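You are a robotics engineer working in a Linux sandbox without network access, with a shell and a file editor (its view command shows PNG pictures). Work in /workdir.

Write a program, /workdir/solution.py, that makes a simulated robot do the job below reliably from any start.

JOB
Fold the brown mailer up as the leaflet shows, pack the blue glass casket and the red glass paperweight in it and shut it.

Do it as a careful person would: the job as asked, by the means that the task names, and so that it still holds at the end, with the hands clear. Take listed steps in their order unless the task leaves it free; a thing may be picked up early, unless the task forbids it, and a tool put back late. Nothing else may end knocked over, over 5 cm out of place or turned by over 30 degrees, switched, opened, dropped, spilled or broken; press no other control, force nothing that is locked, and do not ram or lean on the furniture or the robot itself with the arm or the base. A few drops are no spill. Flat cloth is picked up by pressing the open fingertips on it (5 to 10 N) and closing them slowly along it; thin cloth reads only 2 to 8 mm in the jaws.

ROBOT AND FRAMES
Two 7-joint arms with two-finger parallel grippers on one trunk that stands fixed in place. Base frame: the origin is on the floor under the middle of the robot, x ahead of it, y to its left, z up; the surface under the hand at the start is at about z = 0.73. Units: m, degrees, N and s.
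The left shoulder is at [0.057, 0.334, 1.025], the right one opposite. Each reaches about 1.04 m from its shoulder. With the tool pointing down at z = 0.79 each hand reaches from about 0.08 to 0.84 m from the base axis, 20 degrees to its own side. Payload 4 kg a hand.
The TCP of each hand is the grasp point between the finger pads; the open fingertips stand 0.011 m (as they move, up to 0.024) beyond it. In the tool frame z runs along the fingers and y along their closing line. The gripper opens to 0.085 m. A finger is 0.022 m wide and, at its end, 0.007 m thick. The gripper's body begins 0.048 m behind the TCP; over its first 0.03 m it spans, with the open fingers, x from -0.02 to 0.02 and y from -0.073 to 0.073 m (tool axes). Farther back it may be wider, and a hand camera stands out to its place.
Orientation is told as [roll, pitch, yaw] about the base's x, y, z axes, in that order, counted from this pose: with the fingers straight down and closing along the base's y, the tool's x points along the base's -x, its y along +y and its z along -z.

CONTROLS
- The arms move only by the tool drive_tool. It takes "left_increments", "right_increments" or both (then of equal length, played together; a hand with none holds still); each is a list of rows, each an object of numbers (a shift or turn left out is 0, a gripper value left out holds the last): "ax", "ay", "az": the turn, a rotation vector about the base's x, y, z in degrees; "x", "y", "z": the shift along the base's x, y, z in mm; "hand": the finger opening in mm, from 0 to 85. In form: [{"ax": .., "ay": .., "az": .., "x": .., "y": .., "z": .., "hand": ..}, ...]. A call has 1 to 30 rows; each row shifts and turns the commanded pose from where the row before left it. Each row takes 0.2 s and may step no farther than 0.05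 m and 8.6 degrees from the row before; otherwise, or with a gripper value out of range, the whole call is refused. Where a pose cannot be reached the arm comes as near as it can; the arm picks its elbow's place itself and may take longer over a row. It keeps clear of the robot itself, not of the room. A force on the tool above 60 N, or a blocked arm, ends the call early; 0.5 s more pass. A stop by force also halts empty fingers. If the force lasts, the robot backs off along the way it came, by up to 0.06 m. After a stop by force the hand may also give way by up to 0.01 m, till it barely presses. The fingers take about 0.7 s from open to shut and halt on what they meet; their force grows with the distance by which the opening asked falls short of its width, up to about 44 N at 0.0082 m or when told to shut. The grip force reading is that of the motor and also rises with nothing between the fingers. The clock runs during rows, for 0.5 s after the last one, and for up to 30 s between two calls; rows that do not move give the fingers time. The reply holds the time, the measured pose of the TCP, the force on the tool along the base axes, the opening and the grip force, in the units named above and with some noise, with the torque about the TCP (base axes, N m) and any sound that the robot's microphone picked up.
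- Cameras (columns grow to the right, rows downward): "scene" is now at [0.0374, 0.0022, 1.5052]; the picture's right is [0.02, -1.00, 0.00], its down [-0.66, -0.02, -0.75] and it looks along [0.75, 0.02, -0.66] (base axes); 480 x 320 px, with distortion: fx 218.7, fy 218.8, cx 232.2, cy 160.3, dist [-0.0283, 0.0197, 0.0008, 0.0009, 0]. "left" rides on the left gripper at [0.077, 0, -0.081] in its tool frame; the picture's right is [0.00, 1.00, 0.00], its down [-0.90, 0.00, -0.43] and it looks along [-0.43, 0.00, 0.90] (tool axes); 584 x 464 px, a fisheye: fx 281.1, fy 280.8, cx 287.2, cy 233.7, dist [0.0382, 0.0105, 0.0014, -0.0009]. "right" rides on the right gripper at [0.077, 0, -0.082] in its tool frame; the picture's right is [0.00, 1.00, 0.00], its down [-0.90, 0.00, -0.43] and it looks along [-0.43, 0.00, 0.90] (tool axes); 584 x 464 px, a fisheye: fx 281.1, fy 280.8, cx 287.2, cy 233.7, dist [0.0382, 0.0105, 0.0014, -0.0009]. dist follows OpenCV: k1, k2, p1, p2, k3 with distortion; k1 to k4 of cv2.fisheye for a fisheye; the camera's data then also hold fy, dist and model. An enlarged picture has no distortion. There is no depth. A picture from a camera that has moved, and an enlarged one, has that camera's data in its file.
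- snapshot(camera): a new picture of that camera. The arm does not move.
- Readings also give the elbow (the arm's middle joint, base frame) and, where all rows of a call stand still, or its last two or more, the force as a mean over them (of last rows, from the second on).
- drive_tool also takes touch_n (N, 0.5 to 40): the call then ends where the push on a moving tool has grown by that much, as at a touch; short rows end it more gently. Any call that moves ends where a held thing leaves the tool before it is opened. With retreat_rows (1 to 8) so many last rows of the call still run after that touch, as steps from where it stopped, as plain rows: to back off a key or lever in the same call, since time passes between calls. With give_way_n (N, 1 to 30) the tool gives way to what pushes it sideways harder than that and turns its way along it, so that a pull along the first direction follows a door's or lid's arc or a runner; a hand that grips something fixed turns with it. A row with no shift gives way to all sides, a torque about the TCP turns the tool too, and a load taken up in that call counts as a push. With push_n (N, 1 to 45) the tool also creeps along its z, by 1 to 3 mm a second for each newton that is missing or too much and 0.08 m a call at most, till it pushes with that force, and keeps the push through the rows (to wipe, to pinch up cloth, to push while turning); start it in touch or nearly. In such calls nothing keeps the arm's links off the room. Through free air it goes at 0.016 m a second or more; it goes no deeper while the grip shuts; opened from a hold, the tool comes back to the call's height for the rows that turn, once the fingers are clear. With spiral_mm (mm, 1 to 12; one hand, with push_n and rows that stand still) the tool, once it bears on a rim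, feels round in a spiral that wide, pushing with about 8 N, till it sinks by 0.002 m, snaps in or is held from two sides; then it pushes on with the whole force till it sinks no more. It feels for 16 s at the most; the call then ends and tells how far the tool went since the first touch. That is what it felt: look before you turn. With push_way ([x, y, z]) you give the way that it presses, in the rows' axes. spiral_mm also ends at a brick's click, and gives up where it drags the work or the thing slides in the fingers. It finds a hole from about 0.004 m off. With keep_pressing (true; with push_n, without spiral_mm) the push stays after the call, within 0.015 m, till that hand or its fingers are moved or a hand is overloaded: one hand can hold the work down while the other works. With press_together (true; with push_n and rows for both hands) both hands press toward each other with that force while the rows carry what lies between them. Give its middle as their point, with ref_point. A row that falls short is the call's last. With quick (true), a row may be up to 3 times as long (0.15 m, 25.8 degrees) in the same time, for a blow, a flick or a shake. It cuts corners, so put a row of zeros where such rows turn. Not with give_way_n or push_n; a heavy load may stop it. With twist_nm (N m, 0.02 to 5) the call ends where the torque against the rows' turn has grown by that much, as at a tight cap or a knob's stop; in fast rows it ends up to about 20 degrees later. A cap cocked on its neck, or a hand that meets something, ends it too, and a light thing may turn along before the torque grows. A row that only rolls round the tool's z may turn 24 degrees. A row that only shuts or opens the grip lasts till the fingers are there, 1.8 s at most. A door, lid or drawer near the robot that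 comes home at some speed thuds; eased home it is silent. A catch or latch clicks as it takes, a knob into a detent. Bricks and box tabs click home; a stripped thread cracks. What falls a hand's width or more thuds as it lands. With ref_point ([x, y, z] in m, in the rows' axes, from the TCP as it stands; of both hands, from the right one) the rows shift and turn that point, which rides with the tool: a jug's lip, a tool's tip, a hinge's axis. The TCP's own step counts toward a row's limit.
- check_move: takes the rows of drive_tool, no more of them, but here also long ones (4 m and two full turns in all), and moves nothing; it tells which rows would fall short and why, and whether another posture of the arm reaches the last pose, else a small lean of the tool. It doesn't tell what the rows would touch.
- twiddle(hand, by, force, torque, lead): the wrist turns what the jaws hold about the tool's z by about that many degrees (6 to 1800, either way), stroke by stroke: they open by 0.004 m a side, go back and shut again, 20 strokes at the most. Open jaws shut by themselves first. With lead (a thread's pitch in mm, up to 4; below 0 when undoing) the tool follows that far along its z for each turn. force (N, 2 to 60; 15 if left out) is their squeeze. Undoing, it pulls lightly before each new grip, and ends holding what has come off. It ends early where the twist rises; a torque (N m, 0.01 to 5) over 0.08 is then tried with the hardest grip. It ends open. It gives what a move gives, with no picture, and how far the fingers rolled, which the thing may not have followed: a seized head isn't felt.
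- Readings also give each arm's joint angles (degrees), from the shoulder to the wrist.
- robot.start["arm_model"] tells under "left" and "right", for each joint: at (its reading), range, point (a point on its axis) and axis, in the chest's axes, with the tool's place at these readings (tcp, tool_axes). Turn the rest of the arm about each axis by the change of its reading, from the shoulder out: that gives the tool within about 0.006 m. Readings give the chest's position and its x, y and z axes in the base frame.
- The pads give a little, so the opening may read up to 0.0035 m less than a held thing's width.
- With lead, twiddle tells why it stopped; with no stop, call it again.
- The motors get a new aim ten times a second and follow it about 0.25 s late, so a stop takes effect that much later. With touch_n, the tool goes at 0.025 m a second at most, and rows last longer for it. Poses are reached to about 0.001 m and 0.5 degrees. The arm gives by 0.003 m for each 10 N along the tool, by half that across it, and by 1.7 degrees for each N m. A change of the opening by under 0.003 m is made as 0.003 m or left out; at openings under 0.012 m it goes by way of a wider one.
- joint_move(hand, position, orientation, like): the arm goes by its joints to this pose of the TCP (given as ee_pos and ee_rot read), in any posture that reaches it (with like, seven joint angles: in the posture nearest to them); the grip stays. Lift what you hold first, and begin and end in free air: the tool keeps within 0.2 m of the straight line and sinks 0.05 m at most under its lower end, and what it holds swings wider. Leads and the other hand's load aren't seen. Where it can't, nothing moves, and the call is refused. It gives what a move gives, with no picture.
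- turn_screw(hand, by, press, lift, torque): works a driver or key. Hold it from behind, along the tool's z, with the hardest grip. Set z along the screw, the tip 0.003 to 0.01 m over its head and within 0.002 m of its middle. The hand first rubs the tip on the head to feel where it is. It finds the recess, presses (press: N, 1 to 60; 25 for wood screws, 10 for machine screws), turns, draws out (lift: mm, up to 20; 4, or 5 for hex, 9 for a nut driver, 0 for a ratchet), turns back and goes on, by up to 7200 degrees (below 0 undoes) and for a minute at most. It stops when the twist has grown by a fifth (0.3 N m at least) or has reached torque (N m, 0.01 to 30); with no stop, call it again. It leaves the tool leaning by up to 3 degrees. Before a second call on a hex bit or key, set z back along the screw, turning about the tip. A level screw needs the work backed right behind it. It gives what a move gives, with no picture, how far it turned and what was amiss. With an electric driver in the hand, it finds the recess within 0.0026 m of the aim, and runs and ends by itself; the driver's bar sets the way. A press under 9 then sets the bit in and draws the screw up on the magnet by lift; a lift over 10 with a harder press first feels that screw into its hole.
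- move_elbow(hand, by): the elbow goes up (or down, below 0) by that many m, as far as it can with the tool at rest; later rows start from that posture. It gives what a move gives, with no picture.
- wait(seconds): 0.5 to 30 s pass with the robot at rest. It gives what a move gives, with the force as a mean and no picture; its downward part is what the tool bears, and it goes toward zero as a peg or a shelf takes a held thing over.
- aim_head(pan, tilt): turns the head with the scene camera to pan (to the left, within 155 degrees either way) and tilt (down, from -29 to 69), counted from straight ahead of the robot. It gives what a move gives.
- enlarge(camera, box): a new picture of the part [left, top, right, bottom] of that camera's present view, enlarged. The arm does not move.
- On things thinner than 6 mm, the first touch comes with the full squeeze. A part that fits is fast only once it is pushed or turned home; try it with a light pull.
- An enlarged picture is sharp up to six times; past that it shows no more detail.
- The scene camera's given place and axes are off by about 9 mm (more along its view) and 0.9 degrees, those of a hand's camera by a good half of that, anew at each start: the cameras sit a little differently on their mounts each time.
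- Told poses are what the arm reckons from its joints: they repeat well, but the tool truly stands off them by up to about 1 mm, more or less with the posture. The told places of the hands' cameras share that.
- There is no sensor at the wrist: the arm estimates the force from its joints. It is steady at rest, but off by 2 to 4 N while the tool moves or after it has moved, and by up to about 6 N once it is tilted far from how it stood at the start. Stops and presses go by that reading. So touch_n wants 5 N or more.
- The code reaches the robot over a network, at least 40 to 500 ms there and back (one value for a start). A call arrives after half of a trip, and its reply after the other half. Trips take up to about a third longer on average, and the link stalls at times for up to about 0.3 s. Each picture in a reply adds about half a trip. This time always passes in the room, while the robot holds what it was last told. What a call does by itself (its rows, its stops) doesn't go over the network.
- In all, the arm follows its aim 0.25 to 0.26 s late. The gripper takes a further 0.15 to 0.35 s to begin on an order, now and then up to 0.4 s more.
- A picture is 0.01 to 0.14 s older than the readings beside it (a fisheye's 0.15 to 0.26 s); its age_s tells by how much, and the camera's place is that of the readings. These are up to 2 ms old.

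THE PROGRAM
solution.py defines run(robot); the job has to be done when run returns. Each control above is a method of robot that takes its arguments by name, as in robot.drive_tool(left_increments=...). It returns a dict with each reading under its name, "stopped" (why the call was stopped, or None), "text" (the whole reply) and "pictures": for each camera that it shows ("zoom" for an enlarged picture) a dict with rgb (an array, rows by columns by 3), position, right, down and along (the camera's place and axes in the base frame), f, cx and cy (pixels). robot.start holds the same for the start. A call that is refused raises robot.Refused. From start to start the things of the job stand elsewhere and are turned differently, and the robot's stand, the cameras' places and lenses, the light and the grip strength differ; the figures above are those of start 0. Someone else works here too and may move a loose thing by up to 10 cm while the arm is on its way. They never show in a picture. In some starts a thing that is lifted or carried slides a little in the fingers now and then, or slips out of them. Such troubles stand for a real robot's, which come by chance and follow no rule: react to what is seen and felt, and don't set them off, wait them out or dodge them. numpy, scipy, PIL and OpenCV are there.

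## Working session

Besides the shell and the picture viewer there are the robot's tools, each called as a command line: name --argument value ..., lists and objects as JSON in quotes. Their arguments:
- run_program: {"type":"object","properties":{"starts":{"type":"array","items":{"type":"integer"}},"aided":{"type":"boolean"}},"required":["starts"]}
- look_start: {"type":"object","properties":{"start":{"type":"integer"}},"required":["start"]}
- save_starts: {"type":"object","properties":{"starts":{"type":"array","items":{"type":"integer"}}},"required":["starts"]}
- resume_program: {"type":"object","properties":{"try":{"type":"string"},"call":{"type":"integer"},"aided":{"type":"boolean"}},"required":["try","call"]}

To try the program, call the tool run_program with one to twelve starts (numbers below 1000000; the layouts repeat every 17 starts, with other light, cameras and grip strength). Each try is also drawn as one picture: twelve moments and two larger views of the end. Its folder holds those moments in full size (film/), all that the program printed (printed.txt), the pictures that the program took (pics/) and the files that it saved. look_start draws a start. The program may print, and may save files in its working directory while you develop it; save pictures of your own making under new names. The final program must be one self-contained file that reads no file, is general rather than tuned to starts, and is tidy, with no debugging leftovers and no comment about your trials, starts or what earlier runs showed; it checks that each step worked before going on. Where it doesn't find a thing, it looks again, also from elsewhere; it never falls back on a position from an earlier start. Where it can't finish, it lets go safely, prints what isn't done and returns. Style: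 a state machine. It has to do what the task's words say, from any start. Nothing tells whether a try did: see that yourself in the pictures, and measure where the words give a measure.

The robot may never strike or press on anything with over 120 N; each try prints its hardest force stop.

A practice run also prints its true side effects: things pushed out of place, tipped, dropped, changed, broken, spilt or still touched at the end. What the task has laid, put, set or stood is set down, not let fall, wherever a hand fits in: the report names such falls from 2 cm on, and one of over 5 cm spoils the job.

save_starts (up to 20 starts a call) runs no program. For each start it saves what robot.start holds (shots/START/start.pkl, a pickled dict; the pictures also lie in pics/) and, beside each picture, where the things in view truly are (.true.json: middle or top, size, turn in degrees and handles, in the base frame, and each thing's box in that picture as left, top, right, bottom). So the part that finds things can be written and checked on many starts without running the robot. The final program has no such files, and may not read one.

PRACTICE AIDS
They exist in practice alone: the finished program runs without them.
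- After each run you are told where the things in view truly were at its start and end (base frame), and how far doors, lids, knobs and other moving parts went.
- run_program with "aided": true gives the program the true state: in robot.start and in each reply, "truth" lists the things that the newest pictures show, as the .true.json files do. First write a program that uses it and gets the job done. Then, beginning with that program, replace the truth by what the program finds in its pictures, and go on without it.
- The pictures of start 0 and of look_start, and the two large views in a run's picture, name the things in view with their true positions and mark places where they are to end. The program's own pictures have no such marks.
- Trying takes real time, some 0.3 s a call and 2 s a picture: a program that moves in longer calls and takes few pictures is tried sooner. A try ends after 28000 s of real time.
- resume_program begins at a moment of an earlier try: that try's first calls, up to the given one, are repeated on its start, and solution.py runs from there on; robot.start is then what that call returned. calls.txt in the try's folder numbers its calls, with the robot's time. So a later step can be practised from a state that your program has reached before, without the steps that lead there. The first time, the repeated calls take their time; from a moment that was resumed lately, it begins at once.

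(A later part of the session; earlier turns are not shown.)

run_program --starts '[35,47,50,34,36,37,38,39,40,41,46,49]' --aided true

```text
start 35: the program ran to its end; ended at 1306 s after 659 calls; force stops 0; side effects: none; picture: runs/060_start35/film.png
truly, at the start (base frame, m): brown mailer middle [0.595, 0.282, 0.731], turned -95.0 degrees; blue glass casket middle [0.717, -0.137, 0.752], turned 73.0 degrees; brown mailer inside top [0.599, 0.281, 0.733], turned -95.0 degrees; red glass paperweight middle [0.813, -0.178, 0.75], turned -29.0 degrees; brown mailer front wall middle [0.505, 0.29, 0.731], turned to 0.0 degrees (shut 90.0, open 0.0); brown mailer right front ear middle [0.496, 0.18, 0.731], turned to -0.0 degrees (shut 90.0, open 0.0); brown mailer left front ear middle [0.517, 0.4, 0.731], turned to -0.0 degrees (shut 90.0, open 0.0); brown mailer right outer wall middle [0.584, 0.16, 0.731], turned to -0.0 degrees (shut 90.0, open 0.0); brown mailer right wall top middle [0.58, 0.123, 0.731], turned to 0.0 degrees (shut 90.0, open 0.0); brown mailer left outer wall middle [0.607, 0.404, 0.731], turned to -0.0 degrees (shut 90.0, open 0.0); brown mailer right inner wall middle [0.577, 0.086, 0.731], turned to 0.0 degrees (shut 90.0, open 0.0); brown mailer back wall middle [0.685, 0.273, 0.731], turned to -0.0 degrees (shut 90.0, open 0.0); brown mailer left wall top middle [0.61, 0.441, 0.731], turned to 0.0 degrees (shut 90.0, open 0.0); brown mailer right back ear middle [0.673, 0.164, 0.731], turned to 0.0 degrees (shut 90.0, open 0.0); brown mailer left back ear middle [0.694, 0.383, 0.731], turned to 0.0 degrees (shut 90.0, open 0.0); brown mailer left inner wall middle [0.614, 0.477, 0.731], turned to 0.0 degrees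 (shut 90.0, open 0.0)
truly, at the end (base frame, m): brown mailer middle [0.553, 0.128, 0.731], turned -86.0 degrees; brown mailer inside top [0.557, 0.128, 0.733], turned -86.0 degrees; brown mailer left wall top middle [0.548, 0.213, 0.799], turned to 91.2 degrees (shut 90.0, open 0.0); brown mailer left front ear middle [0.517, 0.211, 0.764], turned to 89.5 degrees (shut 90.0, open 0.0); brown mailer left outer wall middle [0.548, 0.216, 0.766], turned to 89.6 degrees (shut 90.0, open 0.0); brown mailer left inner wall middle [0.548, 0.209, 0.766], turned to 88.2 degrees (shut 90.0, open 0.0); brown mailer left lid wing middle [0.55, 0.205, 0.772], turned to 89.1 degrees (shut 90.0, open 0.0); blue glass wheel middle [0.701, -0.566, 0.748], turned 90.0 degrees
truly, parts that move: brown mailer front wall turns from 90 (shut) to 0 (open) degrees: 0 at the start, -0.5 to 148.5 on the way, 89.3 at the end; brown mailer right front ear turns from 90 (shut) to 0 (open) degrees: -0 at the start, -27.8 to 147.4 on the way, 89.5 at the end; brown mailer left front ear turns from 90 (shut) to 0 (open) degrees: -0 at the start, -27.8 to 149.1 on the way, 89.5 at the end; brown mailer right outer wall turns from 90 (shut) to 0 (open) degrees: -0 at the start, -0.6 to 91.4 on the way, 89.6 at the end; brown mailer right wall top turns from 90 (shut) to 0 (open) degrees: 0 at the start, -1 to 94 on the way, 89 at the end; brown mailer left outer wall turns from 90 (shut) to 0 (open) degrees: -0 at the start, -0 to 90.4 on the way, 89.6 at the end; brown mailer right inner wall turns from 90 (shut) to 0 (open) degrees: 0 at the start, 0 to 109.8 on the way, 90.4 at the end; brown mailer back wall turns from 90 (shut) to 0 (open) degrees: -0 at the start, -0 to 148.3 on the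 way, 91.1 at the end
The mailer is folded, packed and shut.

start 47: the program ran to its end; ended at 1454 s after 674 calls; force stops 0; side effects: none; picture: runs/060_start47/film.png
truly, at the start (base frame, m): brown mailer middle [0.621, 0.246, 0.731], turned -56.0 degrees; blue glass casket middle [0.663, -0.1, 0.752], turned 22.0 degrees; brown mailer inside top [0.625, 0.248, 0.733], turned -56.0 degrees; red glass paperweight middle [0.692, -0.201, 0.75], turned -80.0 degrees; brown mailer left front ear middle [0.486, 0.288, 0.731], turned to -0.0 degrees (shut 90.0, open 0.0); brown mailer left outer wall middle [0.553, 0.348, 0.731], turned to -0.0 degrees (shut 90.0, open 0.0); brown mailer left wall top middle [0.532, 0.379, 0.731], turned to 0.0 degrees (shut 90.0, open 0.0); brown mailer front wall middle [0.547, 0.196, 0.731], turned to 0.0 degrees (shut 90.0, open 0.0); kaleidoscope barrel middle [0.699, -0.701, 0.795], turned -82.0 degrees; brown mailer left inner wall middle [0.512, 0.409, 0.731], turned to 0.0 degrees (shut 90.0, open 0.0); blue glass wheel middle [0.701, -0.566, 0.748], turned 90.0 degrees; brown mailer left back ear middle [0.634, 0.387, 0.731], turned to 0.0 degrees (shut 90.0, open 0.0); brown mailer right front ear middle [0.609, 0.105, 0.731], turned to -0.0 degrees (shut 90.0, open 0.0); brown mailer back wall middle [0.697, 0.297, 0.731], turned to -0.0 degrees (shut 90.0, open 0.0); brown mailer right outer wall middle [0.69, 0.145, 0.731], turned to -0.0 degrees (shut 90.0, open 0.0); wheel board middle [0.773, -0.63, 0.741], turned -90.0 degrees
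truly, at the end (base frame, m): brown mailer middle [0.539, 0.148, 0.731], turned -87.0 degrees; brown mailer inside top [0.543, 0.148, 0.733], turned -87.0 degrees; brown mailer left wall top middle [0.535, 0.233, 0.799], turned to 90.7 degrees (shut 90.0, open 0.0); brown mailer left outer wall middle [0.535, 0.236, 0.766], turned to 89.6 degrees (shut 90.0, open 0.0); brown mailer left inner wall middle [0.535, 0.229, 0.766], turned to 88.7 degrees (shut 90.0, open 0.0); brown mailer left lid wing middle [0.537, 0.225, 0.772], turned to 89.1 degrees (shut 90.0, open 0.0); blue glass wheel middle [0.701, -0.566, 0.748], turned 90.0 degrees
truly, parts that move: brown mailer left front ear turns from 90 (shut) to 0 (open) degrees: -0 at the start, -27.8 to 148.1 on the way, 89.5 at the end; brown mailer left outer wall turns from 90 (shut) to 0 (open) degrees: -0 at the start, -0 to 90.4 on the way, 89.6 at the end; brown mailer left wall top turns from 90 (shut) to 0 (open) degrees: 0 at the start, -0.2 to 98.1 on the way, 90.7 at the end; brown mailer front wall turns from 90 (shut) to 0 (open) degrees: 0 at the start, -1.7 to 148.6 on the way, 89.3 at the end; brown mailer left inner wall turns from 90 (shut) to 0 (open) degrees: 0 at the start, -0.1 to 110.1 on the way, 88.7 at the end; brown mailer left back ear turns from 90 (shut) to 0 (open) degrees: 0 at the start, -27.8 to 145.8 on the way, 89.5 at the end; brown mailer right front ear turns from 90 (shut) to 0 (open) degrees: -0 at the start, -27.8 to 148.3 on the way, 89.5 at the end; brown mailer back wall turns from 90 (shut) to 0 (open) degrees: -0 at the start, -0.1 to 148.3 on the way, 91.1 at the end
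The mailer is folded, packed and shut.

start 50: the program ran to its end; ended at 1351 s after 687 calls; force stops 0; side effects: none; picture: runs/060_start50/film.png
truly, at the start (base frame, m): brown mailer middle [0.631, 0.063, 0.731], turned 38.0 degrees; blue glass casket middle [0.618, -0.272, 0.752], turned -128.0 degrees; brown mailer inside top [0.628, 0.067, 0.733], turned 38.0 degrees; red glass paperweight middle [0.543, -0.198, 0.75], turned 130.0 degrees; brown mailer lid middle [0.522, 0.206, 0.731], turned to -0.0 degrees (shut 90.0, open 0.0); order board middle [0.586, -0.24, 0.735], turned -134.0 degrees; brown mailer back wall middle [0.576, 0.135, 0.731], turned to -0.0 degrees (shut 90.0, open 0.0); brown mailer left lid wing middle [0.441, 0.143, 0.731], turned to 0.0 degrees (shut 90.0, open 0.0); brown mailer left back ear middle [0.489, 0.067, 0.731], turned to 0.0 degrees (shut 90.0, open 0.0); brown mailer tuck flap middle [0.47, 0.273, 0.731], turned to -0.0 degrees (shut 90.0, open 0.0); brown mailer right lid wing middle [0.603, 0.268, 0.731], turned to 0.0 degrees (shut 90.0, open 0.0); brown mailer left inner wall middle [0.475, -0.056, 0.731], turned to 0.0 degrees (shut 90.0, open 0.0); brown mailer right back ear middle [0.664, 0.201, 0.731], turned to 0.0 degrees (shut 90.0, open 0.0); brown mailer left front ear middle [0.598, -0.074, 0.731], turned to -0.0 degrees (shut 90.0, open 0.0); brown mailer left wall top middle [0.504, -0.034, 0.731], turned to 0.0 degrees (shut 90.0, open 0.0); brown mailer left outer wall middle [0.534, -0.011, 0.731], turned to -0.0 degrees (shut 90.0, open 0.0)
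truly, at the end (base frame, m): brown mailer middle [0.494, 0.134, 0.731], turned -85.0 degrees; order board middle [0.586, -0.24, 0.735], turned -134.0 degrees; brown mailer left wall top middle [0.486, 0.218, 0.799], turned to 91.7 degrees (shut 90.0, open 0.0); brown mailer left outer wall middle [0.485, 0.222, 0.766], turned to 89.6 degrees (shut 90.0, open 0.0); brown mailer left front ear middle [0.454, 0.215, 0.764], turned to 89.5 degrees (shut 90.0, open 0.0); brown mailer left lid wing middle [0.488, 0.211, 0.772], turned to 89.1 degrees (shut 90.0, open 0.0); brown mailer left inner wall middle [0.486, 0.215, 0.766], turned to 87.7 degrees (shut 90.0, open 0.0)
truly, parts that move: brown mailer lid turns from 90 (shut) to 0 (open) degrees: -0 at the start, -2.7 to 91.3 on the way, 91.3 at the end; brown mailer back wall turns from 90 (shut) to 0 (open) degrees: -0 at the start, -0 to 148.5 on the way, 91.1 at the end; brown mailer left lid wing turns from 90 (shut) to 0 (open) degrees: 0 at the start, -9.6 to 147.2 on the way, 89.1 at the end; brown mailer left back ear turns from 90 (shut) to 0 (open) degrees: 0 at the start, -28.1 to 145.3 on the way, 89.5 at the end; brown mailer tuck flap turns from 90 (shut) to 0 (open) degrees: -0 at the start, -1.2 to 110.1 on the way, 88.3 at the end; brown mailer right lid wing turns from 90 (shut) to 0 (open) degrees: 0 at the start, 0 to 144.4 on the way, 89.1 at the end; brown mailer left inner wall turns from 90 (shut) to 0 (open) degrees: 0 at the start, 0 to 109.1 on the way, 87.7 at the end; brown mailer right back ear turns from 90 (shut) to 0 (open) degrees: 0 at the start, -28.1 to 145.3 on the way, 89.5 at the end
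The mailer is folded, packed and shut.

start 34: the program ran to its end; ended at 1279 s after 661 calls; force stops 0; side effects: none; picture: runs/060_start34/film.png
truly, at the start (base frame, m): brown mailer middle [0.591, 0.221, 0.731], turned -39.0 degrees; blue glass casket middle [0.654, -0.046, 0.752], turned -48.0 degrees; brown mailer inside top [0.593, 0.224, 0.733], turned -39.0 degrees; red glass paperweight middle [0.569, -0.108, 0.75], turned -150.0 degrees; order board middle [0.617, -0.073, 0.735], turned -54.0 degrees; brown mailer left outer wall middle [0.496, 0.298, 0.731], turned to -0.0 degrees (shut 90.0, open 0.0); brown mailer left front ear middle [0.449, 0.221, 0.731], turned to -0.0 degrees (shut 90.0, open 0.0); brown mailer left wall top middle [0.467, 0.322, 0.731], turned to 0.0 degrees (shut 90.0, open 0.0); brown mailer left inner wall middle [0.438, 0.345, 0.731], turned to 0.0 degrees (shut 90.0, open 0.0); brown mailer right front ear middle [0.62, 0.082, 0.731], turned to -0.0 degrees (shut 90.0, open 0.0); brown mailer front wall middle [0.534, 0.151, 0.731], turned to 0.0 degrees (shut 90.0, open 0.0); brown mailer left back ear middle [0.562, 0.36, 0.731], turned to 0.0 degrees (shut 90.0, open 0.0); brown mailer back wall middle [0.648, 0.291, 0.731], turned to -0.0 degrees (shut 90.0, open 0.0); brown mailer left lid wing middle [0.625, 0.425, 0.731], turned to 0.0 degrees (shut 90.0, open 0.0); brown mailer right wall top middle [0.715, 0.12, 0.731], turned to 0.0 degrees (shut 90.0, open 0.0); brown mailer right inner wall middle [0.743, 0.097, 0.731], turned to 0.0 degrees (shut 90.0, open 0.0)
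truly, at the end (base frame, m): brown mailer middle [0.478, 0.169, 0.731], turned -84.0 degrees; brown mailer inside top [0.482, 0.169, 0.733], turned -84.0 degrees; brown mailer left wall top middle [0.469, 0.254, 0.799], turned to 92.2 degrees (shut 90.0, open 0.0); blue glass wheel middle [0.601, -0.516, 0.748], turned 90.0 degrees; brown mailer left outer wall middle [0.468, 0.257, 0.766], turned to 89.6 degrees (shut 90.0, open 0.0); brown mailer left front ear middle [0.437, 0.25, 0.764], turned to 89.5 degrees (shut 90.0, open 0.0); brown mailer left lid wing middle [0.471, 0.246, 0.772], turned to 89.1 degrees (shut 90.0, open 0.0); brown mailer left inner wall middle [0.469, 0.25, 0.766], turned to 87.2 degrees (shut 90.0, open 0.0); kaleidoscope barrel middle [0.599, -0.652, 0.795], turned -82.0 degrees; brown mailer lid middle [0.478, 0.169, 0.797], turned to 91.3 degrees (shut 90.0, open 0.0); wheel board middle [0.673, -0.58, 0.741], turned -90.0 degrees; brown mailer front wall middle [0.421, 0.163, 0.765], turned to 89.3 degrees (shut 90.0, open 0.0); brown mailer tuck flap middle [0.424, 0.163, 0.764], turned to 88.3 degrees (shut 90.0, open 0.0)
truly, parts that move: brown mailer left outer wall turns from 90 (shut) to 0 (open) degrees: -0 at the start, -0 to 90.4 on the way, 89.6 at the end; brown mailer left front ear turns from 90 (shut) to 0 (open) degrees: -0 at the start, -27.7 to 148.4 on the way, 89.5 at the end; brown mailer left wall top turns from 90 (shut) to 0 (open) degrees: 0 at the start, -0.3 to 98.1 on the way, 92.2 at the end; brown mailer left inner wall turns from 90 (shut) to 0 (open) degrees: 0 at the start, -0.1 to 108.1 on the way, 87.2 at the end; brown mailer right front ear turns from 90 (shut) to 0 (open) degrees: -0 at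 the start, -27.7 to 149.3 on the way, 89.5 at the end; brown mailer front wall turns from 90 (shut) to 0 (open) degrees: 0 at the start, 0 to 148.2 on the way, 89.3 at the end; brown mailer left back ear turns from 90 (shut) to 0 (open) degrees: 0 at the start, -31.1 to 147 on the way, 89.5 at the end; brown mailer back wall turns from 90 (shut) to 0 (open) degrees: -0 at the start, -0 to 149.3 on the way, 91.1 at the end
The mailer is folded, packed and shut.

start 36: the program ran to its end; ended at 1263 s after 650 calls; force stops 0; side effects: none; picture: runs/060_start36/film.png
truly, at the start (base frame, m): brown mailer middle [0.585, 0.074, 0.731], turned -53.0 degrees; blue glass casket middle [0.665, -0.268, 0.752], turned 1.0 degrees; brown mailer inside top [0.588, 0.077, 0.733], turned -53.0 degrees; red glass paperweight middle [0.656, -0.372, 0.75], turned -101.0 degrees; order board middle [0.661, -0.312, 0.735], turned -5.0 degrees; brown mailer left outer wall middle [0.511, 0.172, 0.731], turned to -0.0 degrees (shut 90.0, open 0.0); brown mailer left wall top middle [0.488, 0.202, 0.731], turned to 0.0 degrees (shut 90.0, open 0.0); brown mailer left inner wall middle [0.466, 0.231, 0.731], turned to 0.0 degrees (shut 90.0, open 0.0); brown mailer left back ear middle [0.589, 0.216, 0.731], turned to 0.0 degrees (shut 90.0, open 0.0); brown mailer left front ear middle [0.447, 0.108, 0.731], turned to -0.0 degrees (shut 90.0, open 0.0); brown mailer back wall middle [0.657, 0.129, 0.731], turned to -0.0 degrees (shut 90.0, open 0.0); brown mailer front wall middle [0.513, 0.02, 0.731], turned to 0.0 degrees (shut 90.0, open 0.0); brown mailer left lid wing middle [0.666, 0.264, 0.731], turned to 0.0 degrees (shut 90.0, open 0.0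); brown mailer right front ear middle [0.581, -0.067, 0.731], turned to -0.0 degrees (shut 90.0, open 0.0); brown mailer right inner wall middle [0.704, -0.082, 0.731], turned to 0.0 degrees (shut 90.0, open 0.0); brown mailer lid middle [0.728, 0.183, 0.731], turned to -0.0 degrees (shut 90.0, open 0.0)
truly, at the end (base frame, m): brown mailer middle [0.481, 0.131, 0.731], turned -85.0 degrees; brown mailer left wall top middle [0.473, 0.216, 0.799], turned to 91.8 degrees (shut 90.0, open 0.0); order board middle [0.661, -0.312, 0.735], turned -5.0 degrees; brown mailer left outer wall middle [0.473, 0.22, 0.766], turned to 89.6 degrees (shut 90.0, open 0.0); brown mailer left front ear middle [0.442, 0.214, 0.764], turned to 89.5 degrees (shut 90.0, open 0.0); brown mailer left lid wing middle [0.476, 0.209, 0.772], turned to 89.1 degrees (shut 90.0, open 0.0); brown mailer left inner wall middle [0.474, 0.212, 0.766], turned to 87.6 degrees (shut 90.0, open 0.0)
truly, parts that move: brown mailer left outer wall turns from 90 (shut) to 0 (open) degrees: -0 at the start, -0 to 90.4 on the way, 89.6 at the end; brown mailer left wall top turns from 90 (shut) to 0 (open) degrees: 0 at the start, -0.4 to 99.1 on the way, 91.8 at the end; brown mailer left inner wall turns from 90 (shut) to 0 (open) degrees: 0 at the start, -0.1 to 109.7 on the way, 87.6 at the end; brown mailer left back ear turns from 90 (shut) to 0 (open) degrees: 0 at the start, -29.9 to 146.8 on the way, 89.5 at the end; brown mailer left front ear turns from 90 (shut) to 0 (open) degrees: -0 at the start, -27.8 to 148 on the way, 89.5 at the end; brown mailer back wall turns from 90 (shut) to 0 (open) degrees: -0 at the start, -0 to 149 on the way, 91.1 at the end; brown mailer front wall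 turns from 90 (shut) to 0 (open) degrees: 0 at the start, 0 to 148.6 on the way, 89.3 at the end; brown mailer left lid wing turns from 90 (shut) to 0 (open) degrees: 0 at the start, -9.9 to 151.5 on the way, 89.1 at the end
The mailer is folded, packed and shut.

start 37: the program ran to its end; ended at 1315 s after 648 calls; force stops 0; side effects: none; picture: runs/060_start37/film.png
truly, at the start (base frame, m): brown mailer middle [0.572, 0.324, 0.731], turned -46.0 degrees; blue glass casket middle [0.517, -0.083, 0.752], turned 109.0 degrees; brown mailer inside top [0.575, 0.327, 0.733], turned -46.0 degrees; red glass paperweight middle [0.62, -0.06, 0.75], turned 7.0 degrees; brown mailer left outer wall middle [0.487, 0.413, 0.731], turned to -0.0 degrees (shut 90.0, open 0.0); brown mailer left wall top middle [0.461, 0.44, 0.731], turned to 0.0 degrees (shut 90.0, open 0.0); brown mailer left back ear middle [0.56, 0.465, 0.731], turned to 0.0 degrees (shut 90.0, open 0.0); brown mailer left front ear middle [0.431, 0.342, 0.731], turned to -0.0 degrees (shut 90.0, open 0.0); brown mailer left inner wall middle [0.436, 0.466, 0.731], turned to 0.0 degrees (shut 90.0, open 0.0); brown mailer back wall middle [0.637, 0.387, 0.731], turned to -0.0 degrees (shut 90.0, open 0.0); brown mailer front wall middle [0.507, 0.262, 0.731], turned to 0.0 degrees (shut 90.0, open 0.0); kaleidoscope barrel middle [0.599, -0.652, 0.795], turned -82.0 degrees; brown mailer left lid wing middle [0.631, 0.522, 0.731], turned to 0.0 degrees (shut 90.0, open 0.0); blue glass wheel middle [0.601, -0.516, 0.748], turned 90.0 degrees; brown mailer lid middle [0.702, 0.448, 0.731], turned to -0.0 degrees (shut 90.0, open 0.0); brown mailer right outer wall middle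 [0.656, 0.235, 0.731], turned to -0.0 degrees (shut 90.0, open 0.0)
truly, at the end (base frame, m): brown mailer middle [0.479, 0.185, 0.731], turned -81.0 degrees; brown mailer inside top [0.483, 0.186, 0.733], turned -81.0 degrees; brown mailer left wall top middle [0.466, 0.269, 0.799], turned to 91.4 degrees (shut 90.0, open 0.0); blue glass wheel middle [0.601, -0.516, 0.748], turned 90.0 degrees; brown mailer left outer wall middle [0.465, 0.272, 0.766], turned to 89.6 degrees (shut 90.0, open 0.0); brown mailer left front ear middle [0.435, 0.264, 0.764], turned to 89.5 degrees (shut 90.0, open 0.0); brown mailer left lid wing middle [0.469, 0.262, 0.772], turned to 89.1 degrees (shut 90.0, open 0.0); brown mailer left inner wall middle [0.467, 0.265, 0.766], turned to 88.0 degrees (shut 90.0, open 0.0); kaleidoscope barrel middle [0.599, -0.652, 0.795], turned -82.0 degrees; brown mailer lid middle [0.48, 0.185, 0.797], turned to 91.3 degrees (shut 90.0, open 0.0); brown mailer front wall middle [0.423, 0.176, 0.765], turned to 89.3 degrees (shut 90.0, open 0.0); brown mailer tuck flap middle [0.426, 0.176, 0.764], turned to 88.3 degrees (shut 90.0, open 0.0); wheel board middle [0.673, -0.58, 0.741], turned -90.0 degrees; brown mailer back wall middle [0.535, 0.194, 0.766], turned to 91.1 degrees (shut 90.0, open 0.0)
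truly, parts that move: brown mailer left outer wall turns from 90 (shut) to 0 (open) degrees: -0 at the start, -0 to 90.4 on the way, 89.6 at the end; brown mailer left wall top turns from 90 (shut) to 0 (open) degrees: 0 at the start, -0.5 to 98.2 on the way, 91.4 at the end; brown mailer left back ear turns from 90 (shut) to 0 (open) degrees: 0 at the start, -29.7 to 143.8 on the way, 89.5 at the end; brown mailer left front ear turns from 90 (shut) to 0 (open) degrees: -0 at the start, -28.1 to 146.9 on the way, 89.5 at the end; brown mailer left inner wall turns from 90 (shut) to 0 (open) degrees: 0 at the start, -0.1 to 110.3 on the way, 88 at the end; brown mailer back wall turns from 90 (shut) to 0 (open) degrees: -0 at the start, -0 to 148.9 on the way, 91.1 at the end; brown mailer front wall turns from 90 (shut) to 0 (open) degrees: 0 at the start, 0 to 148.7 on the way, 89.3 at the end; brown mailer left lid wing turns from 90 (shut) to 0 (open) degrees: 0 at the start, -9.6 to 149 on the way, 89.1 at the end
The mailer is folded, packed and shut.

start 38: the program ran to its end; ended at 1370 s after 632 calls; force stops 0; side effects: none; picture: runs/060_start38/film.png
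truly, at the start (base frame, m): brown mailer middle [0.431, 0.278, 0.731], turned -77.0 degrees; blue glass casket middle [0.533, -0.076, 0.752], turned -72.0 degrees; brown mailer inside top [0.435, 0.279, 0.733], turned -77.0 degrees; red glass paperweight middle [0.43, -0.098, 0.75], turned -174.0 degrees; brown mailer left back ear middle [0.494, 0.405, 0.731], turned to 0.0 degrees (shut 90.0, open 0.0); brown mailer left lid wing middle [0.584, 0.417, 0.731], turned to 0.0 degrees (shut 90.0, open 0.0); brown mailer left wall top middle [0.396, 0.434, 0.731], turned to 0.0 degrees (shut 90.0, open 0.0); brown mailer left outer wall middle [0.404, 0.397, 0.731], turned to -0.0 degrees (shut 90.0, open 0.0); brown mailer left inner wall middle [0.388, 0.47, 0.731], turned to 0.0 degrees (shut 90.0, open 0.0); brown mailer back wall middle [0.52, 0.298, 0.731], turned to -0.0 degrees (shut 90.0, open 0.0); brown mailer lid middle [0.606, 0.318, 0.731], turned to -0.0 degrees (shut 90.0, open 0.0); brown mailer tuck flap middle [0.689, 0.336, 0.731], turned to -0.0 degrees (shut 90.0, open 0.0); order board middle [0.489, -0.086, 0.735], turned -78.0 degrees; brown mailer left front ear middle [0.32, 0.365, 0.731], turned to -0.0 degrees (shut 90.0, open 0.0); brown mailer right inner wall middle [0.475, 0.086, 0.731], turned to 0.0 degrees (shut 90.0, open 0.0); brown mailer right lid wing middle [0.629, 0.218, 0.731], turned to 0.0 degrees (shut 90.0, open 0.0)
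truly, at the end (base frame, m): brown mailer middle [0.478, 0.177, 0.731], turned -85.0 degrees; blue glass wheel middle [0.551, -0.566, 0.748], turned 90.0 degrees; brown mailer left wall top middle [0.47, 0.262, 0.799], turned to 91.6 degrees (shut 90.0, open 0.0); brown mailer left outer wall middle [0.469, 0.265, 0.766], turned to 89.6 degrees (shut 90.0, open 0.0); brown mailer left front ear middle [0.438, 0.259, 0.764], turned to 89.5 degrees (shut 90.0, open 0.0); brown mailer left lid wing middle [0.472, 0.254, 0.772], turned to 89.1 degrees (shut 90.0, open 0.0); brown mailer left inner wall middle [0.47, 0.258, 0.766], turned to 87.8 degrees (shut 90.0, open 0.0); kaleidoscope barrel middle [0.549, -0.701, 0.795], turned -82.0 degrees; brown mailer lid middle [0.478, 0.177, 0.797], turned to 91.3 degrees (shut 90.0, open 0.0); order board middle [0.489, -0.086, 0.735], turned -78.0 degrees; wheel board middle [0.623, -0.63, 0.741], turned -90.0 degrees; brown mailer front wall middle [0.421, 0.172, 0.765], turned to 89.3 degrees (shut 90.0, open 0.0); brown mailer tuck flap middle [0.424, 0.172, 0.764], turned to 88.3 degrees (shut 90.0, open 0.0); red glass wheel middle [0.695, -0.566, 0.748], turned 170.0 degrees; brown mailer back wall middle [0.533, 0.183, 0.766], turned to 91.1 degrees (shut 90.0, open 0.0)
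truly, parts that move: brown mailer left back ear turns from 90 (shut) to 0 (open) degrees: 0 at the start, -31.1 to 147.3 on the way, 89.5 at the end; brown mailer left lid wing turns from 90 (shut) to 0 (open) degrees: 0 at the start, -9.8 to 152.3 on the way, 89.1 at the end; brown mailer left wall top turns from 90 (shut) to 0 (open) degrees: 0 at the start, -0.1 to 98.2 on the way, 91.6 at the end; brown mailer left outer wall turns from 90 (shut) to 0 (open) degrees: -0 at the start, -0 to 90.4 on the way, 89.6 at the end; brown mailer left inner wall turns from 90 (shut) to 0 (open) degrees: 0 at the start, 0 to 110.3 on the way, 87.8 at the end; brown mailer back wall turns from 90 (shut) to 0 (open) degrees: -0 at the start, -0 to 149.3 on the way, 91.1 at the end; brown mailer lid turns from 90 (shut) to 0 (open) degrees: -0 at the start, -3.1 to 91.3 on the way, 91.3 at the end; brown mailer tuck flap turns from 90 (shut) to 0 (open) degrees: -0 at the start, -0 to 117.7 on the way, 88.3 at the end
The mailer is folded, packed and shut.

start 39: the program ran to its end; ended at 1419 s after 687 calls; force stops 0; side effects: none; picture: runs/060_start39/film.png
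truly, at the start (base frame, m): brown mailer middle [0.465, 0.213, 0.731], turned -93.0 degrees; blue glass casket middle [0.581, -0.246, 0.752], turned -134.0 degrees; brown mailer inside top [0.469, 0.213, 0.733], turned -93.0 degrees; red glass paperweight middle [0.513, -0.166, 0.75], turned 124.0 degrees; brown mailer left back ear middle [0.561, 0.318, 0.731], turned to 0.0 degrees (shut 90.0, open 0.0); brown mailer left outer wall middle [0.472, 0.336, 0.731], turned to -0.0 degrees (shut 90.0, open 0.0); brown mailer left wall top middle [0.475, 0.373, 0.731], turned to 0.0 degrees (shut 90.0, open 0.0); brown mailer left inner wall middle [0.477, 0.41, 0.731], turned to 0.0 degrees (shut 90.0, open 0.0); order board middle [0.552, -0.212, 0.735], turned -140.0 degrees; brown mailer left lid wing middle [0.65, 0.305, 0.731], turned to 0.0 degrees (shut 90.0, open 0.0); brown mailer back wall middle [0.556, 0.208, 0.731], turned to -0.0 degrees (shut 90.0, open 0.0); brown mailer left front ear middle [0.383, 0.328, 0.731], turned to -0.0 degrees (shut 90.0, open 0.0); brown mailer lid middle [0.644, 0.203, 0.731], turned to -0.0 degrees (shut 90.0, open 0.0); brown mailer right inner wall middle [0.454, 0.017, 0.731], turned to 0.0 degrees (shut 90.0, open 0.0); brown mailer front wall middle [0.375, 0.219, 0.731], turned to 0.0 degrees (shut 90.0, open 0.0); brown mailer right wall top middle [0.456, 0.054, 0.731], turned to 0.0 degrees (shut 90.0, open 0.0)
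truly, at the end (base frame, m): brown mailer middle [0.472, 0.128, 0.731], turned -88.0 degrees; blue glass wheel middle [0.501, -0.616, 0.748], turned 90.0 degrees; order board middle [0.552, -0.212, 0.735], turned -140.0 degrees; brown mailer left wall top middle [0.47, 0.213, 0.799], turned to 91.6 degrees (shut 90.0, open 0.0); brown mailer left outer wall middle [0.47, 0.216, 0.766], turned to 89.6 degrees (shut 90.0, open 0.0); brown mailer left inner wall middle [0.47, 0.209, 0.766], turned to 87.8 degrees (shut 90.0, open 0.0); brown mailer left lid wing middle [0.472, 0.205, 0.772], turned to 89.1 degrees (shut 90.0, open 0.0); kaleidoscope barrel middle [0.499, -0.751, 0.795], turned -82.0 degrees; red glass wheel middle [0.645, -0.616, 0.748], turned 170.0 degrees; wheel board middle [0.573, -0.68, 0.741], turned -90.0 degrees
truly, parts that move: brown mailer left back ear turns from 90 (shut) to 0 (open) degrees: 0 at the start, -28.3 to 148.8 on the way, 89.5 at the end; brown mailer left outer wall turns from 90 (shut) to 0 (open) degrees: -0 at the start, -0 to 90.4 on the way, 89.6 at the end; brown mailer left wall top turns from 90 (shut) to 0 (open) degrees: 0 at the start, -0.1 to 99.3 on the way, 91.6 at the end; brown mailer left inner wall turns from 90 (shut) to 0 (open) degrees: 0 at the start, -0.1 to 110.7 on the way, 87.8 at the end; brown mailer left lid wing turns from 90 (shut) to 0 (open) degrees: 0 at the start, -10.4 to 153.7 on the way, 89.1 at the end; brown mailer back wall turns from 90 (shut) to 0 (open) degrees: -0 at the start, -0 to 148.5 on the way, 91 at the end; brown mailer left front ear turns from 90 (shut) to 0 (open) degrees: -0 at the start, -30 to 147.5 on the way, 89.5 at the end; brown mailer lid turns from 90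 (shut) to 0 (open) degrees: -0 at the start, -3.3 to 91.4 on the way, 91.4 at the end
The mailer is folded, packed and shut.

start 40: the program ran to its end; ended at 1352 s after 648 calls; force stops 0; side effects: none; picture: runs/060_start40/film.png
truly, at the start (base frame, m): brown mailer middle [0.606, 0.174, 0.731], turned -123.0 degrees; blue glass casket middle [0.627, -0.112, 0.752], turned 64.0 degrees; brown mailer inside top [0.61, 0.172, 0.733], turned -123.0 degrees; red glass paperweight middle [0.716, -0.167, 0.75], turned -38.0 degrees; order board middle [0.665, -0.136, 0.735], turned 58.0 degrees; brown mailer right inner wall middle [0.501, 0.008, 0.731], turned to 0.0 degrees (shut 90.0, open 0.0); brown mailer front wall middle [0.531, 0.223, 0.731], turned to 0.0 degrees (shut 90.0, open 0.0); brown mailer right wall top middle [0.52, 0.039, 0.731], turned to 0.0 degrees (shut 90.0, open 0.0); brown mailer right front ear middle [0.472, 0.129, 0.731], turned to -0.0 degrees (shut 90.0, open 0.0); brown mailer right back ear middle [0.622, 0.033, 0.731], turned to 0.0 degrees (shut 90.0, open 0.0); brown mailer right outer wall middle [0.54, 0.071, 0.731], turned to -0.0 degrees (shut 90.0, open 0.0); brown mailer left front ear middle [0.591, 0.315, 0.731], turned to -0.0 degrees (shut 90.0, open 0.0); brown mailer right lid wing middle [0.702, -0.009, 0.731], turned to 0.0 degrees (shut 90.0, open 0.0); brown mailer left outer wall middle [0.673, 0.277, 0.731], turned to -0.0 degrees (shut 90.0, open 0.0); brown mailer back wall middle [0.683, 0.125, 0.731], turned to -0.0 degrees (shut 90.0, open 0.0); brown mailer left wall top middle [0.693, 0.309, 0.731], turned to 0.0 degrees (shut 90.0, open 0.0)
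truly, at the end (base frame, m): brown mailer middle [0.49, 0.14, 0.731], turned -84.0 degrees; brown mailer left wall top middle [0.481, 0.225, 0.799], turned to 91.1 degrees (shut 90.0, open 0.0); brown mailer left outer wall middle [0.481, 0.229, 0.766], turned to 89.6 degrees (shut 90.0, open 0.0); brown mailer left front ear middle [0.45, 0.222, 0.764], turned to 89.5 degrees (shut 90.0, open 0.0); brown mailer left lid wing middle [0.484, 0.218, 0.772], turned to 89.1 degrees (shut 90.0, open 0.0); brown mailer left inner wall middle [0.482, 0.221, 0.766], turned to 88.3 degrees (shut 90.0, open 0.0); blue glass wheel middle [0.651, -0.566, 0.748], turned 90.0 degrees; kaleidoscope barrel middle [0.649, -0.701, 0.795], turned -82.0 degrees
truly, parts that move: brown mailer right inner wall turns from 90 (shut) to 0 (open) degrees: 0 at the start, 0 to 110.5 on the way, 90.4 at the end; brown mailer front wall turns from 90 (shut) to 0 (open) degrees: 0 at the start, -0.8 to 150.5 on the way, 89.3 at the end; brown mailer right wall top turns from 90 (shut) to 0 (open) degrees: 0 at the start, -0.9 to 94 on the way, 88.9 at the end; brown mailer right front ear turns from 90 (shut) to 0 (open) degrees: -0 at the start, -35.2 to 149 on the way, 89.5 at the end; brown mailer right back ear turns from 90 (shut) to 0 (open) degrees: 0 at the start, -27.8 to 149 on the way, 89.5 at the end; brown mailer right outer wall turns from 90 (shut) to 0 (open) degrees: -0 at the start, -1.5 to 90.9 on the way, 89.6 at the end; brown mailer left front ear turns from 90 (shut) to 0 (open) degrees: -0 at the start, -35.2 to 146.6 on the way, 89.5 at the end; brown mailer right lid wing turns from 90 (shut) to 0 (open) degrees: 0 at the start, 0 to 152 on the way, 89.1 at the end
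The mailer is folded, packed and shut.

start 41: the program ran to its end; ended at 1441 s after 713 calls; force stops 0; side effects: none; picture: runs/060_start41/film.png
truly, at the start (base frame, m): brown mailer middle [0.461, 0.137, 0.731], turned -113.0 degrees; blue glass casket middle [0.501, -0.147, 0.752], turned -4.0 degrees; brown mailer inside top [0.465, 0.135, 0.733], turned -113.0 degrees; red glass paperweight middle [0.484, -0.251, 0.75], turned -106.0 degrees; order board middle [0.494, -0.192, 0.735], turned -10.0 degrees; brown mailer left outer wall middle [0.51, 0.249, 0.731], turned to -0.0 degrees (shut 90.0, open 0.0); brown mailer left wall top middle [0.525, 0.284, 0.731], turned to 0.0 degrees (shut 90.0, open 0.0); brown mailer right lid wing middle [0.586, -0.028, 0.731], turned to 0.0 degrees (shut 90.0, open 0.0); brown mailer right inner wall middle [0.384, -0.044, 0.731], turned to 0.0 degrees (shut 90.0, open 0.0); brown mailer left back ear middle [0.587, 0.203, 0.731], turned to 0.0 degrees (shut 90.0, open 0.0); brown mailer left front ear middle [0.423, 0.273, 0.731], turned to -0.0 degrees (shut 90.0, open 0.0); brown mailer right back ear middle [0.5, 0.001, 0.731], turned to 0.0 degrees (shut 90.0, open 0.0); brown mailer left inner wall middle [0.539, 0.318, 0.731], turned to 0.0 degrees (shut 90.0, open 0.0); brown mailer back wall middle [0.545, 0.101, 0.731], turned to -0.0 degrees (shut 90.0, open 0.0); brown mailer front wall middle [0.379, 0.173, 0.731], turned to 0.0 degrees (shut 90.0, open 0.0); brown mailer right wall top middle [0.398, -0.01, 0.731], turned to 0.0 degrees (shut 90.0, open 0.0)
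truly, at the end (base frame, m): brown mailer middle [0.501, 0.207, 0.731], turned -86.0 degrees; brown mailer inside top [0.505, 0.207, 0.733], turned -86.0 degrees; brown mailer left wall top middle [0.495, 0.292, 0.799], turned to 90.9 degrees (shut 90.0, open 0.0); brown mailer left front ear middle [0.464, 0.29, 0.764], turned to 89.5 degrees (shut 90.0, open 0.0); brown mailer left outer wall middle [0.495, 0.295, 0.766], turned to 89.6 degrees (shut 90.0, open 0.0); order board middle [0.494, -0.192, 0.735], turned -10.0 degrees; brown mailer left lid wing middle [0.497, 0.284, 0.772], turned to 89.1 degrees (shut 90.0, open 0.0); brown mailer left inner wall middle [0.495, 0.288, 0.766], turned to 88.5 degrees (shut 90.0, open 0.0); blue glass wheel middle [0.551, -0.616, 0.748], turned 90.0 degrees; brown mailer lid middle [0.501, 0.207, 0.797], turned to 91.4 degrees (shut 90.0, open 0.0); brown mailer front wall middle [0.444, 0.203, 0.765], turned to 89.3 degrees (shut 90.0, open 0.0); brown mailer tuck flap middle [0.447, 0.203, 0.764], turned to 88.3 degrees (shut 90.0, open 0.0); kaleidoscope barrel middle [0.549, -0.752, 0.795], turned -82.0 degrees; brown mailer back wall middle [0.557, 0.211, 0.766], turned to 91.0 degrees (shut 90.0, open 0.0)
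truly, parts that move: brown mailer left outer wall turns from 90 (shut) to 0 (open) degrees: -0 at the start, -0 to 90.4 on the way, 89.6 at the end; brown mailer left wall top turns from 90 (shut) to 0 (open) degrees: 0 at the start, -0.6 to 98.2 on the way, 90.9 at the end; brown mailer right lid wing turns from 90 (shut) to 0 (open) degrees: 0 at the start, 0 to 150.7 on the way, 89.1 at the end; brown mailer right inner wall turns from 90 (shut) to 0 (open) degrees: 0 at the start, 0 to 110.1 on the way, 89.8 at the end; brown mailer left back ear turns from 90 (shut) to 0 (open) degrees: 0 at the start, -32.1 to 145.3 on the way, 89.5 at the end; brown mailer left front ear turns from 90 (shut) to 0 (open) degrees: -0 at the start, -28.5 to 148.4 on the way, 89.5 at the end; brown mailer right back ear turns from 90 (shut) to 0 (open) degrees: 0 at the start, -32.1 to 147.8 on the way, 89.5 at the end; brown mailer left inner wall turns from 90 (shut) to 0 (open) degrees: 0 at the start, -0.1 to 109.7 on the way, 88.5 at the end
The mailer is folded, packed and shut.

start 46: the program ran to its end; ended at 1350 s after 642 calls; force stops 0; side effects: none; picture: runs/060_start46/film.png
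truly, at the start (base frame, m): brown mailer middle [0.455, 0.185, 0.731], turned -91.0 degrees; blue glass casket middle [0.563, -0.206, 0.752], turned -166.0 degrees; brown mailer inside top [0.459, 0.185, 0.733], turned -91.0 degrees; red glass paperweight middle [0.549, -0.102, 0.75], turned 92.0 degrees; brown mailer left outer wall middle [0.456, 0.307, 0.731], turned to -0.0 degrees (shut 90.0, open 0.0); brown mailer left back ear middle [0.545, 0.293, 0.731], turned to 0.0 degrees (shut 90.0, open 0.0); brown mailer left wall top middle [0.457, 0.344, 0.731], turned to 0.0 degrees (shut 90.0, open 0.0); brown mailer back wall middle [0.545, 0.183, 0.731], turned to -0.0 degrees (shut 90.0, open 0.0); brown mailer left front ear middle [0.367, 0.296, 0.731], turned to -0.0 degrees (shut 90.0, open 0.0); brown mailer left inner wall middle [0.457, 0.381, 0.731], turned to 0.0 degrees (shut 90.0, open 0.0); brown mailer front wall middle [0.364, 0.186, 0.731], turned to 0.0 degrees (shut 90.0, open 0.0); brown mailer left lid wing middle [0.635, 0.284, 0.731], turned to 0.0 degrees (shut 90.0, open 0.0); brown mailer lid middle [0.634, 0.182, 0.731], turned to -0.0 degrees (shut 90.0, open 0.0); brown mailer right inner wall middle [0.452, -0.012, 0.731], turned to 0.0 degrees (shut 90.0, open 0.0); order board middle [0.557, -0.162, 0.735], turned -172.0 degrees; brown mailer right back ear middle [0.542, 0.073, 0.731], turned to 0.0 degrees (shut 90.0, open 0.0)
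truly, at the end (base frame, m): brown mailer middle [0.481, 0.14, 0.731], turned -81.0 degrees; blue glass wheel middle [0.501, -0.566, 0.748], turned 90.0 degrees; kaleidoscope barrel middle [0.499, -0.701, 0.795], turned -82.0 degrees; brown mailer left wall top middle [0.468, 0.224, 0.799], turned to 91.7 degrees (shut 90.0, open 0.0); brown mailer left outer wall middle [0.467, 0.227, 0.766], turned to 89.6 degrees (shut 90.0, open 0.0); order board middle [0.557, -0.162, 0.735], turned -172.0 degrees; brown mailer left front ear middle [0.436, 0.219, 0.764], turned to 89.5 degrees (shut 90.0, open 0.0); wheel board middle [0.573, -0.63, 0.741], turned -90.0 degrees; brown mailer left lid wing middle [0.47, 0.216, 0.772], turned to 89.1 degrees (shut 90.0, open 0.0); brown mailer left inner wall middle [0.468, 0.22, 0.766], turned to 87.7 degrees (shut 90.0, open 0.0); red glass wheel middle [0.645, -0.566, 0.748], turned 170.0 degrees
truly, parts that move: brown mailer left outer wall turns from 90 (shut) to 0 (open) degrees: -0 at the start, -0 to 90.4 on the way, 89.6 at the end; brown mailer left back ear turns from 90 (shut) to 0 (open) degrees: 0 at the start, -31.1 to 146.5 on the way, 89.5 at the end; brown mailer left wall top turns from 90 (shut) to 0 (open) degrees: 0 at the start, -0.1 to 99.1 on the way, 91.7 at the end; brown mailer back wall turns from 90 (shut) to 0 (open) degrees: -0 at the start, -0 to 149.3 on the way, 91.1 at the end; brown mailer left front ear turns from 90 (shut) to 0 (open) degrees: -0 at the start, -27.9 to 149.1 on the way, 89.5 at the end; brown mailer left inner wall turns from 90 (shut) to 0 (open) degrees: 0 at the start, -0.1 to 110.6 on the way, 87.7 at the end; brown mailer front wall turns from 90 (shut) to 0 (open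) degrees: 0 at the start, 0 to 148.7 on the way, 89.3 at the end; brown mailer left lid wing turns from 90 (shut) to 0 (open) degrees: 0 at the start, -9.7 to 151.1 on the way, 89.1 at the end
The mailer is folded, packed and shut.

start 49: the program ran to its end; ended at 1299 s after 659 calls; force stops 0; side effects: none; picture: runs/060_start49/film.png
truly, at the start (base frame, m): brown mailer middle [0.583, 0.133, 0.732], turned -115.0 degrees; blue glass casket middle [0.677, -0.206, 0.752], turned -84.0 degrees; brown mailer inside top [0.587, 0.132, 0.733], turned -115.0 degrees; red glass paperweight middle [0.572, -0.206, 0.75], turned 174.0 degrees; order board middle [0.632, -0.206, 0.735], turned -90.0 degrees; brown mailer left front ear middle [0.548, 0.27, 0.732], turned to -0.0 degrees (shut 90.0, open 0.0); brown mailer front wall middle [0.501, 0.171, 0.732], turned to -0.0 degrees (shut 90.0, open 0.0); brown mailer right inner wall middle [0.501, -0.045, 0.732], turned to 0.0 degrees (shut 90.0, open 0.0); brown mailer left outer wall middle [0.634, 0.245, 0.732], turned to -0.0 degrees (shut 90.0, open 0.0); brown mailer left wall top middle [0.65, 0.278, 0.732], turned to -0.0 degrees (shut 90.0, open 0.0); brown mailer right wall top middle [0.517, -0.012, 0.732], turned to 0.0 degrees (shut 90.0, open 0.0); brown mailer right front ear middle [0.456, 0.07, 0.732], turned to -0.0 degrees (shut 90.0, open 0.0); brown mailer left inner wall middle [0.665, 0.312, 0.732], turned to -0.0 degrees (shut 90.0, open 0.0); brown mailer right outer wall middle [0.532, 0.022, 0.732], turned to -0.0 degrees (shut 90.0, open 0.0); brown mailer right back ear middle [0.618, -0.004, 0.732], turned to -0.0 degrees (shut 90.0, open 0.0); brown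 mailer left back ear middle [0.71, 0.196, 0.732], turned to -0.0 degrees (shut 90.0, open 0.0)
truly, at the end (base frame, m): brown mailer middle [0.48, 0.131, 0.731], turned -81.0 degrees; brown mailer left wall top middle [0.467, 0.215, 0.799], turned to 91.6 degrees (shut 90.0, open 0.0); blue glass wheel middle [0.601, -0.616, 0.748], turned 90.0 degrees; brown mailer left outer wall middle [0.466, 0.218, 0.766], turned to 89.6 degrees (shut 90.0, open 0.0); brown mailer left front ear middle [0.435, 0.209, 0.764], turned to 89.5 degrees (shut 90.0, open 0.0); brown mailer left lid wing middle [0.469, 0.207, 0.772], turned to 89.1 degrees (shut 90.0, open 0.0); brown mailer left inner wall middle [0.467, 0.211, 0.766], turned to 87.8 degrees (shut 90.0, open 0.0); order board middle [0.632, -0.206, 0.735], turned -90.0 degrees
truly, parts that move: brown mailer left front ear turns from 90 (shut) to 0 (open) degrees: -0 at the start, -33.1 to 149.2 on the way, 89.5 at the end; brown mailer front wall turns from 90 (shut) to 0 (open) degrees: -0 at the start, -0 to 150 on the way, 89.3 at the end; brown mailer right inner wall turns from 90 (shut) to 0 (open) degrees: 0 at the start, 0 to 110.2 on the way, 90.1 at the end; brown mailer left outer wall turns from 90 (shut) to 0 (open) degrees: -0 at the start, -0 to 90.4 on the way, 89.6 at the end; brown mailer left wall top turns from 90 (shut) to 0 (open) degrees: -0 at the start, -0.1 to 98.6 on the way, 91.6 at the end; brown mailer right wall top turns from 90 (shut) to 0 (open) degrees: 0 at the start, -1 to 94 on the way, 89.3 at the end; brown mailer right front ear turns from 90 (shut) to 0 (open) degrees: -0 at the start, -33.1 to 148.2 on the way, 89.5 at the end; brown mailer left inner wall turns from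 90 (shut) to 0 (open) degrees: -0 at the start, -0.1 to 110.9 on the way, 87.8 at the end
The mailer is folded, packed and shut.
```

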